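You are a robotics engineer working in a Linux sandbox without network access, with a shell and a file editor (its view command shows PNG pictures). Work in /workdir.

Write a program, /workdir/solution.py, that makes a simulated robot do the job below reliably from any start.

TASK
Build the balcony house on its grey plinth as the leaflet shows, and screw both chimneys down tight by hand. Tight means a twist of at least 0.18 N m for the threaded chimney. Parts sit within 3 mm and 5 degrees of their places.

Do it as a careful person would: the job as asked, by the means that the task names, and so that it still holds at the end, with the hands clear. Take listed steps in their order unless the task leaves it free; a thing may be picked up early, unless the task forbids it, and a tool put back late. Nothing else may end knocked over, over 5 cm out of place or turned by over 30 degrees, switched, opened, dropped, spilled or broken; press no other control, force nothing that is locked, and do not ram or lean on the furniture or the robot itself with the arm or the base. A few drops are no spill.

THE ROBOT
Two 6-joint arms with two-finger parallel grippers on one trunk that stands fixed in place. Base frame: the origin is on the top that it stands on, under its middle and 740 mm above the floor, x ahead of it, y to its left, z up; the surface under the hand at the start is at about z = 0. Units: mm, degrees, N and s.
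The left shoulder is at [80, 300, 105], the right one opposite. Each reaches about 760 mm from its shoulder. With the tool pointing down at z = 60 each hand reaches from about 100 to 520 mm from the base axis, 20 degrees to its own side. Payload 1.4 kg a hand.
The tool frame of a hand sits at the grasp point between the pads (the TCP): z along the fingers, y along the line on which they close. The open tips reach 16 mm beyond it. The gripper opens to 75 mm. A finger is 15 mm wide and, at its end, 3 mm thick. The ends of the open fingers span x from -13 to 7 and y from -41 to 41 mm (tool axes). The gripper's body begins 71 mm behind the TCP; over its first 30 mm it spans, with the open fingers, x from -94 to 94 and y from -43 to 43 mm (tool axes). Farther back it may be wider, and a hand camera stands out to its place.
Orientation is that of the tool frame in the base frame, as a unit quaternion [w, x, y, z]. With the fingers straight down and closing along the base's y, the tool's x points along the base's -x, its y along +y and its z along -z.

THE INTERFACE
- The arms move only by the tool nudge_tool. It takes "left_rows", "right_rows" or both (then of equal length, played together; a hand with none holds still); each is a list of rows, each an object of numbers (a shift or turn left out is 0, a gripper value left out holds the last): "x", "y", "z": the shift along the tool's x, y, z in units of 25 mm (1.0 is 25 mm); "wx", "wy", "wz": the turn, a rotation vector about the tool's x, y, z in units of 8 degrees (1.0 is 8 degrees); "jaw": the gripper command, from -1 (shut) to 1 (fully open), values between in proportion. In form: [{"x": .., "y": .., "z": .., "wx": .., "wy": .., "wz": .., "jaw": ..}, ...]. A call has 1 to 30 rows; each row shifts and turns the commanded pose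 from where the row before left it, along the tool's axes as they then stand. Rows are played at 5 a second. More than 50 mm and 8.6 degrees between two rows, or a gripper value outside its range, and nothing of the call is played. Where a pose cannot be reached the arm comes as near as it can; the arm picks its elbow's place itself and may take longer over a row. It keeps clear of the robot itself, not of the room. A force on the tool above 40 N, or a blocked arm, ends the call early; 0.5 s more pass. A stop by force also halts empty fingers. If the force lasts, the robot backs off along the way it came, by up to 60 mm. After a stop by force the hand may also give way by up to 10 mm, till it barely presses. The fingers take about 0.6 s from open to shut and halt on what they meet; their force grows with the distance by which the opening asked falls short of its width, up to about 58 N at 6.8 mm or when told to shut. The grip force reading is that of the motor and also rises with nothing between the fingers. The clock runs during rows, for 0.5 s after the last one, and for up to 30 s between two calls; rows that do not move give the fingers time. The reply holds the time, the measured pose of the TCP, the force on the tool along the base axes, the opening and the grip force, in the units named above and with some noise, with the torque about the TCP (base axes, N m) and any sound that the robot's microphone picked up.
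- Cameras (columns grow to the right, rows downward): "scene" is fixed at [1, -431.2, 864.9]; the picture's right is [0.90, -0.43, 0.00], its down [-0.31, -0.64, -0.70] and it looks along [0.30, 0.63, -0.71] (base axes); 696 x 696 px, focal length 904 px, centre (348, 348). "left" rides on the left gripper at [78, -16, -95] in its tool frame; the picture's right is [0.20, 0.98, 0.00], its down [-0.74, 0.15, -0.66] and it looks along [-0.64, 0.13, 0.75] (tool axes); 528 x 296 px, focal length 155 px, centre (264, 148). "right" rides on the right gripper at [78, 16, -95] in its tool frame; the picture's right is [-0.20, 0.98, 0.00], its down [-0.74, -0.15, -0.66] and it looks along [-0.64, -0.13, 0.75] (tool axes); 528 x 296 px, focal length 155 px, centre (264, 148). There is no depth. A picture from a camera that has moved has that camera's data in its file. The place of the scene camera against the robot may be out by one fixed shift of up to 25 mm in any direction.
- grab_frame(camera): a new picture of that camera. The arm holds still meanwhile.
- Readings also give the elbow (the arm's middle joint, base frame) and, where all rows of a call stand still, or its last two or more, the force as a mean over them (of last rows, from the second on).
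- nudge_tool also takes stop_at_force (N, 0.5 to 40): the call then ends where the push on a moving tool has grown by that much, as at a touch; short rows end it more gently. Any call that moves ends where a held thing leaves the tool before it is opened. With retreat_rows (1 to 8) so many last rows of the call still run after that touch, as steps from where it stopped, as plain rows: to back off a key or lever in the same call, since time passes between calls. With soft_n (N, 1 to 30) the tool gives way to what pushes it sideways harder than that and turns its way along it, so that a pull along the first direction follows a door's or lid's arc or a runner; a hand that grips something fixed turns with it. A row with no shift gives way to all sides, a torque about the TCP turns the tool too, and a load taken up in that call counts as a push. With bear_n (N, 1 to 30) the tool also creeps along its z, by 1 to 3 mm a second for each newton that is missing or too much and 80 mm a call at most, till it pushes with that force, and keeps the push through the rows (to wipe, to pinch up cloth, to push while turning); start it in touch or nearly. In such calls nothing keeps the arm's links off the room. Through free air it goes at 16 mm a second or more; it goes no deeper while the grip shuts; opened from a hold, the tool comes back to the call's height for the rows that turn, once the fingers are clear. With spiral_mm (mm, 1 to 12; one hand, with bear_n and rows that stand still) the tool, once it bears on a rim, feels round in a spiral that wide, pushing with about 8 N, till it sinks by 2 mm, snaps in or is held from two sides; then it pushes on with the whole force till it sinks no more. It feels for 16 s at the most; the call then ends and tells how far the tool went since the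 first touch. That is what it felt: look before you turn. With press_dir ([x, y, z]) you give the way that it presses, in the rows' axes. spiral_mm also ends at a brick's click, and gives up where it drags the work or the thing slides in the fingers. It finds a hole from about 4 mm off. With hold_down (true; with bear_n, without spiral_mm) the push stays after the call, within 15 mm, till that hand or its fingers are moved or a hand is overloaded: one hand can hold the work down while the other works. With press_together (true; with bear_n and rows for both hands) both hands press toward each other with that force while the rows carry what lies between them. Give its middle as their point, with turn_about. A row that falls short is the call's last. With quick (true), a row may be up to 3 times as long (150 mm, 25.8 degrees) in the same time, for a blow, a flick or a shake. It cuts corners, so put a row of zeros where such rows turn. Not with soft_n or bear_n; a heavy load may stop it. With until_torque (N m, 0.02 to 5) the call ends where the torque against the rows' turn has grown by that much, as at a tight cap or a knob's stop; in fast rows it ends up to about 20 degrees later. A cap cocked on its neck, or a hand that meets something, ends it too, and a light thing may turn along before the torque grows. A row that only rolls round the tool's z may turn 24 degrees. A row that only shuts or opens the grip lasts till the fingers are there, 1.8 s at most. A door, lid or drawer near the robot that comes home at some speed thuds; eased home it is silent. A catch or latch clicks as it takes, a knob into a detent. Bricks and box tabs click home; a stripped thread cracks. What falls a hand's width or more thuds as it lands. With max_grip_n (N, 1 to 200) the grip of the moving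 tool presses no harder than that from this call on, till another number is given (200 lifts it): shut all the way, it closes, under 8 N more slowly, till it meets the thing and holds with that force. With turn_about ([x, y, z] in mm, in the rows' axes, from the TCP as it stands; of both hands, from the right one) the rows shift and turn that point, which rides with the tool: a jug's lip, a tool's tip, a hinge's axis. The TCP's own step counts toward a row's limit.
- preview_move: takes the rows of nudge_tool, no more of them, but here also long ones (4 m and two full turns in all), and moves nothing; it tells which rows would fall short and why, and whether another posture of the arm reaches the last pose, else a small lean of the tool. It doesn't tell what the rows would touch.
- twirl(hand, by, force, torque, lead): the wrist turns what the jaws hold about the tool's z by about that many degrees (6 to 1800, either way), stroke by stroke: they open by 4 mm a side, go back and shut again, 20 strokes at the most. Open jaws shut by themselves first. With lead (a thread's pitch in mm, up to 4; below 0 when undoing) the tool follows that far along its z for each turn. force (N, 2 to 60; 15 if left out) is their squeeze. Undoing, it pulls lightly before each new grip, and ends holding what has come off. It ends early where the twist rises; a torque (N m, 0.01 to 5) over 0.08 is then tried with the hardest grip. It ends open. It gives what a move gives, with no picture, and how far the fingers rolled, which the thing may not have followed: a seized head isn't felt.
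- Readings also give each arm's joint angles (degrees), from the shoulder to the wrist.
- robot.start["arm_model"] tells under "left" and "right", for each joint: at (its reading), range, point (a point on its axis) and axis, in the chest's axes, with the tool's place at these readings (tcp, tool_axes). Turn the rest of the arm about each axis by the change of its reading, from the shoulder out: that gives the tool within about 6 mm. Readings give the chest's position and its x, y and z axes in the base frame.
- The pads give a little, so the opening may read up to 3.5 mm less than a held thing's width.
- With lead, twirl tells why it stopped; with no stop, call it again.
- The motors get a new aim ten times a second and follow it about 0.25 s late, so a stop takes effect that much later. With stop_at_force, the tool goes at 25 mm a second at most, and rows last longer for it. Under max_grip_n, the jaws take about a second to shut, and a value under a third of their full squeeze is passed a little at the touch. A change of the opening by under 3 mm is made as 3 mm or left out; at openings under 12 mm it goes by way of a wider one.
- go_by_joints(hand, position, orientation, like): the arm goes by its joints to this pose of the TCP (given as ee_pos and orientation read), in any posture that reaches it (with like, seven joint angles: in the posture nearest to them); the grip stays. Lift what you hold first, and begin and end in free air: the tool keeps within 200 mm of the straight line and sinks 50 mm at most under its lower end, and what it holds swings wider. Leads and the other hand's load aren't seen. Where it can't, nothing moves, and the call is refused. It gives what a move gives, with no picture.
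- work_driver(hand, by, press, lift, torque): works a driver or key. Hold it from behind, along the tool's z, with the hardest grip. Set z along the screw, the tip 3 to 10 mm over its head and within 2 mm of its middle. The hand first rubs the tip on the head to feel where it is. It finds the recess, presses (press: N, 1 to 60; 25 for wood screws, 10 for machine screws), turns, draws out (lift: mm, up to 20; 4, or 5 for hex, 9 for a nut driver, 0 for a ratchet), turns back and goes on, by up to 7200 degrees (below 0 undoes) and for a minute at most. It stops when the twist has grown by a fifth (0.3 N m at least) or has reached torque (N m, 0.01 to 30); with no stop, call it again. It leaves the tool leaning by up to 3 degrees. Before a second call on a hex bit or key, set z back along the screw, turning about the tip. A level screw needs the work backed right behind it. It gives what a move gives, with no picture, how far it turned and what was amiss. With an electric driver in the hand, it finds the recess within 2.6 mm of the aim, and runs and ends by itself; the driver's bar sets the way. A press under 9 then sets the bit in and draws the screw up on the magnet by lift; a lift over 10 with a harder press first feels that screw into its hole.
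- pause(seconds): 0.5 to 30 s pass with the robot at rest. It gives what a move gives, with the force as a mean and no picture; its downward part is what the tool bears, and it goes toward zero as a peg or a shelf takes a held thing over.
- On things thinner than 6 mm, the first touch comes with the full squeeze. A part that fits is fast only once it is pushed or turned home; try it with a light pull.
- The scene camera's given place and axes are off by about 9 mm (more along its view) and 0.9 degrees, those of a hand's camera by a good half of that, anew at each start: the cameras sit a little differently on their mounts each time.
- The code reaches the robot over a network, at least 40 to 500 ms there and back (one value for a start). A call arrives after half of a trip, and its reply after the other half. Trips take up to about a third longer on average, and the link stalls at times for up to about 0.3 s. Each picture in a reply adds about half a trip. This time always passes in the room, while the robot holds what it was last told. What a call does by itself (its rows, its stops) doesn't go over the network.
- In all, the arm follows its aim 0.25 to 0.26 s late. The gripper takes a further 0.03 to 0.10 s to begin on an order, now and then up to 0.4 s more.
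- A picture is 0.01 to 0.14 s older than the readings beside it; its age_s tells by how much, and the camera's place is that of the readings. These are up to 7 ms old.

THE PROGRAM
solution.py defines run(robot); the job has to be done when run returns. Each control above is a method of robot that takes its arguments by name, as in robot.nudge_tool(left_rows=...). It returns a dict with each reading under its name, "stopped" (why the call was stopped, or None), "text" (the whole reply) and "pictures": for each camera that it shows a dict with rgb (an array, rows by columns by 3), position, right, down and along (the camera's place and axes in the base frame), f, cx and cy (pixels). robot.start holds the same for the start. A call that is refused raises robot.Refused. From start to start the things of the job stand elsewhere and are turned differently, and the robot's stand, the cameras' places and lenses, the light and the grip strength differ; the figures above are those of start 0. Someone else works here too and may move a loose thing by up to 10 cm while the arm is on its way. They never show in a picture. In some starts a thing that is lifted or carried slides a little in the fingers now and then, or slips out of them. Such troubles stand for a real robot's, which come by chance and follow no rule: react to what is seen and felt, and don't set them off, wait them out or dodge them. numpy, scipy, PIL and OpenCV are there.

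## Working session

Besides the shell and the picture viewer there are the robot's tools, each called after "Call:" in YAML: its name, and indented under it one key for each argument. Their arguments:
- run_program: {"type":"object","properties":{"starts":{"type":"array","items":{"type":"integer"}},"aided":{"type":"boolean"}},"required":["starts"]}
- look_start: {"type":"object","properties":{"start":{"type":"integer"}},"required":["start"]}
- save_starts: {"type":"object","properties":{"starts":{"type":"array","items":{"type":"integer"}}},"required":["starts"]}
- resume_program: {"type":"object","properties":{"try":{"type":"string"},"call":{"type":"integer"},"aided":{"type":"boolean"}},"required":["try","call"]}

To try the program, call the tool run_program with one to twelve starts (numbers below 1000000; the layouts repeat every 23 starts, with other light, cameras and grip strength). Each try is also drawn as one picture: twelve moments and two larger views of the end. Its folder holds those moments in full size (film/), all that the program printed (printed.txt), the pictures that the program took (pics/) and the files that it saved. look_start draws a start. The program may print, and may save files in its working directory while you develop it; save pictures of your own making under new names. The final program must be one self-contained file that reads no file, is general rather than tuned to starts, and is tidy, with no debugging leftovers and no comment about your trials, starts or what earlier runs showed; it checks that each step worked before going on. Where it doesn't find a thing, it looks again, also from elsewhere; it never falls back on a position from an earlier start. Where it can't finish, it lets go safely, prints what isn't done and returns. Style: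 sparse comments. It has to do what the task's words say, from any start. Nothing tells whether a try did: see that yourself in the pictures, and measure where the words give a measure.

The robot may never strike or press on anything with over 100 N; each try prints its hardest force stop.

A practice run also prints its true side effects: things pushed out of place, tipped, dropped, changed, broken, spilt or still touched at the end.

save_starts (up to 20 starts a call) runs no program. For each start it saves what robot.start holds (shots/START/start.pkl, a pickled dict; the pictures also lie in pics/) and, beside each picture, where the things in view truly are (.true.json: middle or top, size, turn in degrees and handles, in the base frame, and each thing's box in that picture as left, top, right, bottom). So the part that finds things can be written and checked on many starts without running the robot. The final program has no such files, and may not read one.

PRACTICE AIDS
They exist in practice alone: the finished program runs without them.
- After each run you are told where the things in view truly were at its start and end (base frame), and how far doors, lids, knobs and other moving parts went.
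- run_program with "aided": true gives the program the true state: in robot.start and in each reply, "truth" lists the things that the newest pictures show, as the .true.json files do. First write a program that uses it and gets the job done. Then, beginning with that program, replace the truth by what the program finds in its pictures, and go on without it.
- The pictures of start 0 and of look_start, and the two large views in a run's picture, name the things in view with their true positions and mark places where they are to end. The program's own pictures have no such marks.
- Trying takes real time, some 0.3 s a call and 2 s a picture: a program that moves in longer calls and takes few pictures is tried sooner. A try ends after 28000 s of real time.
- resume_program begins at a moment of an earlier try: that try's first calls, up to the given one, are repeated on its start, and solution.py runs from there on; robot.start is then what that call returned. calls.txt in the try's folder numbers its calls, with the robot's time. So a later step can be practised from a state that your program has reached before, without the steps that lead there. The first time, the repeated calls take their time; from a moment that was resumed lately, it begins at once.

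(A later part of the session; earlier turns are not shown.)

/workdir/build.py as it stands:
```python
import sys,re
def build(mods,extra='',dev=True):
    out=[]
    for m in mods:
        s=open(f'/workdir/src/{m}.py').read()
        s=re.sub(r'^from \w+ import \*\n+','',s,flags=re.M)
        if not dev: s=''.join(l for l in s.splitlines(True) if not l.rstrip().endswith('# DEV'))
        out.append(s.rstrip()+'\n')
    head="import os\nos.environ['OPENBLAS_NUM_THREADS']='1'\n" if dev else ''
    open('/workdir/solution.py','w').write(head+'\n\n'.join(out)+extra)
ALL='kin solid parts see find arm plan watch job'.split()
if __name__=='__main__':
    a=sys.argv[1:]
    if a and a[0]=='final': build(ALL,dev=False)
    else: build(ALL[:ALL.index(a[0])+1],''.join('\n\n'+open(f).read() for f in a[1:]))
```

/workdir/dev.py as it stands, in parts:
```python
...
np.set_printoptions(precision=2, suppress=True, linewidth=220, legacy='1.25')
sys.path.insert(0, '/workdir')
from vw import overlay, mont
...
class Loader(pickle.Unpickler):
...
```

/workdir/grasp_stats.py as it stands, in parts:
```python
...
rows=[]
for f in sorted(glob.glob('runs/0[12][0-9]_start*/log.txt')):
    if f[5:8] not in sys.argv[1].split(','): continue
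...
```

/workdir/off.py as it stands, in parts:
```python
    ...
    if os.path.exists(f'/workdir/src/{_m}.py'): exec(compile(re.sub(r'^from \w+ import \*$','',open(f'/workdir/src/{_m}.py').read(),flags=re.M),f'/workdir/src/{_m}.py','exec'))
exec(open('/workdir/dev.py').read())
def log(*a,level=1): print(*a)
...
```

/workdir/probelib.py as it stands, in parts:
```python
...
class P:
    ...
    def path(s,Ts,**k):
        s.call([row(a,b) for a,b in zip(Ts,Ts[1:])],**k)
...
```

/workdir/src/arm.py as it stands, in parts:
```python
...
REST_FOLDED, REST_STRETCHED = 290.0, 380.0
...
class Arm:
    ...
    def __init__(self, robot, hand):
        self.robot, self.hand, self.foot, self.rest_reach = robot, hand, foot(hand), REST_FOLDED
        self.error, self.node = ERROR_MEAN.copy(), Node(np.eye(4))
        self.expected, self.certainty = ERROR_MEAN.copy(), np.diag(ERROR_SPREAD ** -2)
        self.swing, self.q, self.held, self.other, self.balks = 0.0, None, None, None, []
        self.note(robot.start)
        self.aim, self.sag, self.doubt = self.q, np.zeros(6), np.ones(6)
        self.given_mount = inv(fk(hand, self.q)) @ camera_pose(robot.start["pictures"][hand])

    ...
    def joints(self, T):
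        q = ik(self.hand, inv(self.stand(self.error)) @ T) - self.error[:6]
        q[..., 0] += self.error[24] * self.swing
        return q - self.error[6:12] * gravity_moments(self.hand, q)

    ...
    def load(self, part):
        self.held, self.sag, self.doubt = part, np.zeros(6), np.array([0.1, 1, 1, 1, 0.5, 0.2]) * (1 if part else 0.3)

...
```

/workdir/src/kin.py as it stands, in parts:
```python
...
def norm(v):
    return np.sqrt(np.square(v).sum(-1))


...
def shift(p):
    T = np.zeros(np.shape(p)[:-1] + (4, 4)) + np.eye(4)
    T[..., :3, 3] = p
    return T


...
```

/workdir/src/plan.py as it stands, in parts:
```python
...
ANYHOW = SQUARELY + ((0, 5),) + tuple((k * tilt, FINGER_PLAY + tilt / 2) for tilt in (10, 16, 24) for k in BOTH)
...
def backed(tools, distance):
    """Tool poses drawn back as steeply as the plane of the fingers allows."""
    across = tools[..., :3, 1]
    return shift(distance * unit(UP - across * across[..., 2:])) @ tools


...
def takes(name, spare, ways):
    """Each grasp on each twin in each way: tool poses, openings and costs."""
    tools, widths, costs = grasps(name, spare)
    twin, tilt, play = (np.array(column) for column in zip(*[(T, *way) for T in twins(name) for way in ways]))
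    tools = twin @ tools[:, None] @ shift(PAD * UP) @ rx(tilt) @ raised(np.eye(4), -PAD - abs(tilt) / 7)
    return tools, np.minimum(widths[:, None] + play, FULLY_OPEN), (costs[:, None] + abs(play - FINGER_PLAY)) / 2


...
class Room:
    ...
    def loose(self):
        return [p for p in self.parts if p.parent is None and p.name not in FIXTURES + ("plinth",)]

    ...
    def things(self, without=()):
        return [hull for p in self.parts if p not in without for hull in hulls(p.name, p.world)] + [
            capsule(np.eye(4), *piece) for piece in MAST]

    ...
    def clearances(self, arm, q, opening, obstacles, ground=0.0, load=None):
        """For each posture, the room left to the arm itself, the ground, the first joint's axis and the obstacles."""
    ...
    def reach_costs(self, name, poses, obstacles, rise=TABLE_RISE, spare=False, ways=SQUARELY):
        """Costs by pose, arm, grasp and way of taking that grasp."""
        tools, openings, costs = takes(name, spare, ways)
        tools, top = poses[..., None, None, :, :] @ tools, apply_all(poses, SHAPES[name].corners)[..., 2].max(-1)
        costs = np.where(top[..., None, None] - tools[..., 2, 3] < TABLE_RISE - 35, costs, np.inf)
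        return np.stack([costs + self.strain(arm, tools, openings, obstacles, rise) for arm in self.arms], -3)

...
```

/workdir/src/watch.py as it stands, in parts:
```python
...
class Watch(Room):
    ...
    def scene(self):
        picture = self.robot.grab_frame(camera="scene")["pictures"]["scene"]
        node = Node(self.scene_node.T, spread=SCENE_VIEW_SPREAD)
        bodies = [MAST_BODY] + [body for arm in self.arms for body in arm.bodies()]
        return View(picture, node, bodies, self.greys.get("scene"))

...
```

```bash
cd /workdir && cat > load.py <<'EOF'
import sys,os,re; sys.path.insert(0,'/workdir')
import build
exec(''.join(re.sub(r'^from \w+ import \*\n+','',open(f'/workdir/src/{m}.py').read(),flags=8)+'\n' for m in build.ALL)+open('/workdir/dev.py').read())
def log(*a,**k): pass
def ck(run,n):
    job=Loader(open(f'/workdir/runs/{run}/ck_{n}.pkl','rb')).load()
    for a in job.arms: a.rest_reach=getattr(a,'rest_reach',REST_FOLDED)
    return job
EOF
cat > /tmp/f.py <<'EOF'
exec(open('/workdir/load.py').read())
for run,n in (('023_start77',679),('019_start31',654)):
    job=ck(run,n); p=job.loose()[0]; arm=job.arms[0]; print(run,p.middle,'off',arm.error[:6],'stand',arm.error[18:24])
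    tools,op,cs=takes('chimney',False,ANYHOW)
    for dx in (20,10,5,0,-5,-10,-20):
        T=shift((dx,0,0))@p.world; c=job.reach_costs('chimney',T,job.things([p]),ways=ANYHOW); c2=job.reach_costs('chimney',T,job.things([p]),ways=ANYHOW,spare=True)
        print(dx,[(c[a]<np.inf).sum() for a in (0,1)],round(c.min(),1),(c2<np.inf).sum(),end=' ')
        if c.min()<np.inf:
            a,g,k=np.unravel_index(c.argmin(),c.shape); t=T@tools[g,k]; A=job.arms[a]; q=A.joints(np.array([t,backed(t,80)]))
            print('z',t[:3,2],'way',k%8,'q',q.round(),job.clearances(A,q,op[g,k],job.things([p])).T.round(),sep=' ')
        else: print()
EOF
python /tmp/f.py | tr -d '\n' | sed 's/\(-\?[0-9]\+ \[[0-9]\+, \)/\n\1/g; s/0[12][0-9]_start/\n&/g' | tr -s ' '; python - <<'EOF'
import glob,json,numpy as np,cv2
fs=sorted(glob.glob('/workdir/runs/028_start100/pics/*.json'),key=lambda s:int(s.split('/')[-1].split('_')[0])); c=np.array([125,311,15.]); L=[]
for f in fs:
    j=json.load(open(f)); d=c-j['position']; n=f.split('/')[-1][:-5]
    if np.linalg.norm(d)<235: L.append(n)
print();print(L)
EOF
```

```text
023_start77 [133.47 308.03 15.36] off [0.42 0.17 0.07 2.36 1.04 4.56] stand [ 9.29 0.28 -3.87 -0.14 -1.01 -0. ]
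20 [24, 0] 10.7 53 z [-0.29 0.08 -0.95] way 4 q [[-10. -13. 141. 66. 96. 38.] [ -5. -14. 124. 85. 95. 43.]] [[ 3. 12. 98. 12.] [ 11. 12. 115. 12.]]
10 [6, 0] 12.0 15 z [-0.36 -0.01 -0.93] way 4 q [[-15. -9. 141. 67. 94. 32.] [ -9. -12. 125. 87. 92. 37.]] [[ -0. 12. 103. 12.] [ 1. 12. 117. 12.]]
5 [5, 0] 20.9 10 z [-0.36 -0.01 -0.93] way 4 q [[-15. -10. 142. 68. 94. 32.] [ -9. -13. 126. 87. 92. 37.]] [[ -3. 12. 99. 12.] [ -4. 12. 112. 12.]]
0 [1, 0] 31.9 4 z [-0.36 -0.01 -0.93] way 4 q [[-16. -12. 143. 68. 94. 31.] [-10. -14. 126. 87. 92. 37.]] [[ -8. 12. 94. 12.] [ -9. 12. 108. 12.]]
-5 [0, 0] inf 0 
-10 [0, 0] inf 0 
-20 [0, 0] inf 0 
019_start31 [133.08 308.33 15.21] off [-0.07 0.07 0.19 2.44 1.07 4.43] stand [ 9.09 -0.18 -3.93 -0.13 -1.01 0. ]
20 [25, 0] 10.7 54 z [-0.29 0.08 -0.95] way 4 q [[-10. -13. 141. 66. 96. 38.] [ -4. -14. 124. 85. 95. 43.]] [[ 3. 12. 98. 12.] [ 11. 12. 114. 12.]]
10 [7, 0] 11.9 16 z [-0.36 -0.02 -0.93] way 4 q [[-15. -9. 141. 67. 94. 32.] [ -9. -12. 125. 87. 92. 37.]] [[ -1. 12. 103. 12.] [ 1. 12. 117. 12.]]
5 [5, 0] 21.1 11 z [-0.36 -0.02 -0.93] way 4 q [[-15. -10. 142. 67. 94. 32.] [ -9. -13. 125. 87. 92. 37.]] [[ -4. 12. 98. 12.] [ -4. 12. 112. 12.]]
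0 [2, 0] 32.0 4 z [-0.36 -0.02 -0.93] way 4 q [[-16. -12. 143. 68. 94. 31.] [-10. -14. 126. 87. 92. 37.]] [[ -8. 12. 94. 12.] [ -9. 12. 107. 12.]]
-5 [0, 0] inf 0 
-10 [0, 0] inf 0 
-20 [0, 0] inf 0 
['113_left', '114_left', '141_left', '169_left', '170_left', '172_left', '173_left', '181_left', '222_left', '227_left', '329_left', '330_left', '335_left', '450_left', '452_left', '453_left', '454_left', '459_left', '555_left', '561_left', '724_left', '728_left', '729_left', '737_left', '755_left', '758_left', '774_left', '775_left', '808_left', '835_left', '836_left', '857_left', '879_left', '881_left', '882_left', '886_left', '887_left', '906_left', '907_left', '947_left', '1134_left', '1135_left', '1164_left', '1168_left', '1169_left', '1189_left', '1190_left', '1196_left', '1197_left', '1246_left', '1419_left', '1420_left', '1422_left', '1456_left', '1457_left', '1473_left', '1500_left', '1512_left', '1513_left', '1547_left', '1548_left']
```

```bash
cd /workdir && python - <<'EOF'
import cv2,glob,numpy as np
a=cv2.imread(sorted(glob.glob('runs/028_start100/film/*.png'))[-1]); fs=sorted(glob.glob('runs/023_start77/s_068*')); print(fs)
b=cv2.imread(fs[0]); import json
sc=[f for f in sorted(glob.glob('runs/023_start77/pics/*scene.png'),key=lambda s:int(s.split('/')[-1].split('_')[0]))]; print([s.split('/')[-1][:4] for s in sc[-14:]])
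cv2.imwrite('v/m.jpg',np.hstack([cv2.resize(a,(int(a.shape[1]*400/a.shape[0]),400)),cv2.resize(b,(int(b.shape[1]*400/b.shape[0]),400))[:,:1040]]))
EOF
```

```text
['runs/023_start77/s_0683_refindchimney.jpg', 'runs/023_start77/s_0689_holdchimney.jpg']
['590_', '630_', '663_', '670_', '707_', '712_', '736_', '746_', '750_', '759_', '798_', '832_', '874_', '877_']
```

View /workdir/v/m.jpg

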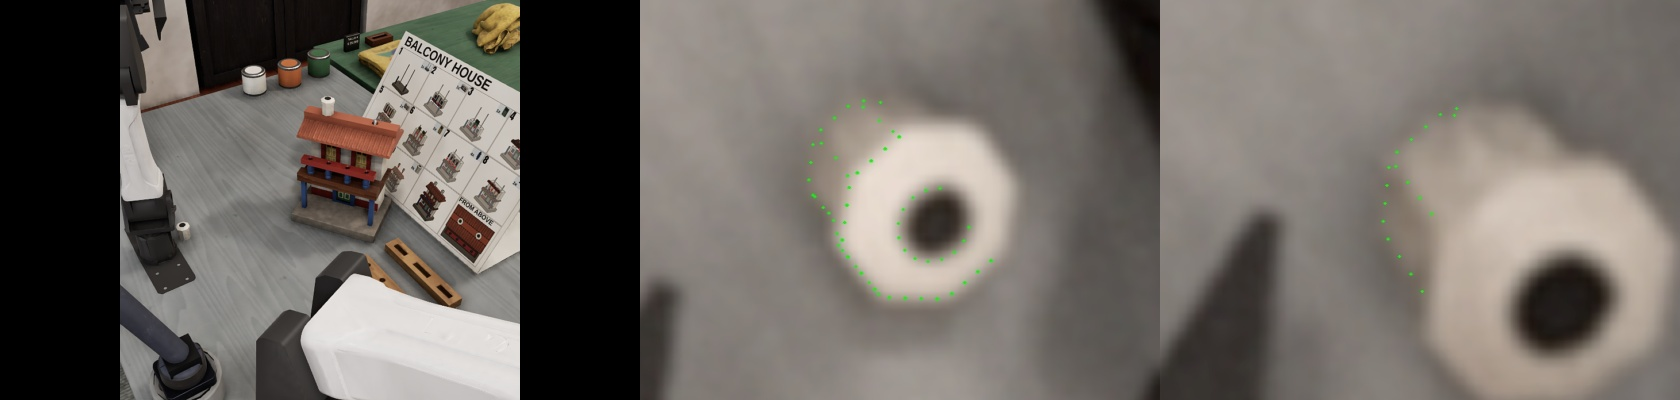

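```bash
cd /workdir && ls && wc -l src/*.py
```

```text
__pycache__
an2.py
an5.py
an8.py
bias.py
build.py
cfg.json
col.npz
data6.py
dev.py
drift.py
drift2.py
dry.py
dry2.py
dry3.py
e022.txt
ed.py
ends.py
exp1.py
fallen.py
fin.py
fin2.py
fr.pkl
front.py
giveup.py
grasp_stats.py
lastpics.py
lay.py
leadplot.py
lg.sh
lint.py
load.py
mv.py
off.py
old
par.json
pics
probe4.py
probe5.py
probe6.py
probe7.py
probe8.py
probelib.py
relay.py
resume.txt
runs
seq.py
shots
slips.py
solution.py
src
start0
t1.py
t2.py
t3.py
t4.py
t5.py
t_duel.py
t_find.py
t_loc.py
t_rail.py
t_rest.py
t_rest2.py
t_search.py
t_site.py
v
vw.py
   158 src/arm.py
   351 src/find.py
   528 src/job.py
   158 src/kin.py
    82 src/parts.py
   563 src/plan.py
   305 src/see.py
   125 src/solid.py
   304 src/watch.py
  2574 total
Screwing (run 014): pitch 1 mm, ~1470 deg to seat, then torque_z reading rises 0.0064 Nm/deg (running 0.04+-0.025, sticking noise 0.07); house turns at 0.45; no crack at 0.46. 90 deg strokes at lean 42 feasible (+-60). Sim ~1.9 s real per sim s with whole house.
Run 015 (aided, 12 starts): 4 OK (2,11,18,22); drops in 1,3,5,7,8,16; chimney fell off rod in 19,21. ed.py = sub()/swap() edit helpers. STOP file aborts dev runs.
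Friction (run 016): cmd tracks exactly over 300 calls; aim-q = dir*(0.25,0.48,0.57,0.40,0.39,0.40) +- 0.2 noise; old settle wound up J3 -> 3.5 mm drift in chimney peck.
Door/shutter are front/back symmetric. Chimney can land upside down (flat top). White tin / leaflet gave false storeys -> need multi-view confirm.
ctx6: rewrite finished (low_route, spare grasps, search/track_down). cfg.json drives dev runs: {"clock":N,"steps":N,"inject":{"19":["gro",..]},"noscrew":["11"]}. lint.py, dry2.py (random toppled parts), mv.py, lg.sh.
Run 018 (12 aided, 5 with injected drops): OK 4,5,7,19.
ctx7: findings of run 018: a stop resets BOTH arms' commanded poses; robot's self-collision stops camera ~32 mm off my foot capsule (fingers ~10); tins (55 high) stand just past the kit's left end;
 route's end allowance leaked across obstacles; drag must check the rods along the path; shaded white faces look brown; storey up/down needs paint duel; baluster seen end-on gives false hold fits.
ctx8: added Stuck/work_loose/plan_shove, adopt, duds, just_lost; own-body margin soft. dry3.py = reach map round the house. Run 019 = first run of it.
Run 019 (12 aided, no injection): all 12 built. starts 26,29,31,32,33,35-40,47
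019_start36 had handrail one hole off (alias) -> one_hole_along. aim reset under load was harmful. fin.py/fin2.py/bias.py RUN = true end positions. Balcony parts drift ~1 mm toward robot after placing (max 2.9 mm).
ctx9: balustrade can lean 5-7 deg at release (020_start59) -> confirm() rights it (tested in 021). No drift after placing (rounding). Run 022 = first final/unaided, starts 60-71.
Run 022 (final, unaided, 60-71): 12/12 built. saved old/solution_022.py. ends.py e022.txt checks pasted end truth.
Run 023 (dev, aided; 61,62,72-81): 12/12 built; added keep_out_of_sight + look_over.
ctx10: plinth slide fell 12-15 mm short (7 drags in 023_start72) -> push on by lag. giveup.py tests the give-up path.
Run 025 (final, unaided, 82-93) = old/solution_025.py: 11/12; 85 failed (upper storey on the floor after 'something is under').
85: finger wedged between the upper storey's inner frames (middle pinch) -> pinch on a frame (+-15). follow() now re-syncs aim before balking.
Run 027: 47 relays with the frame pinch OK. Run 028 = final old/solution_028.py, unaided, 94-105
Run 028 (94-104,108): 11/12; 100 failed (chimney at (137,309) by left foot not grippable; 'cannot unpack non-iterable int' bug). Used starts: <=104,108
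```

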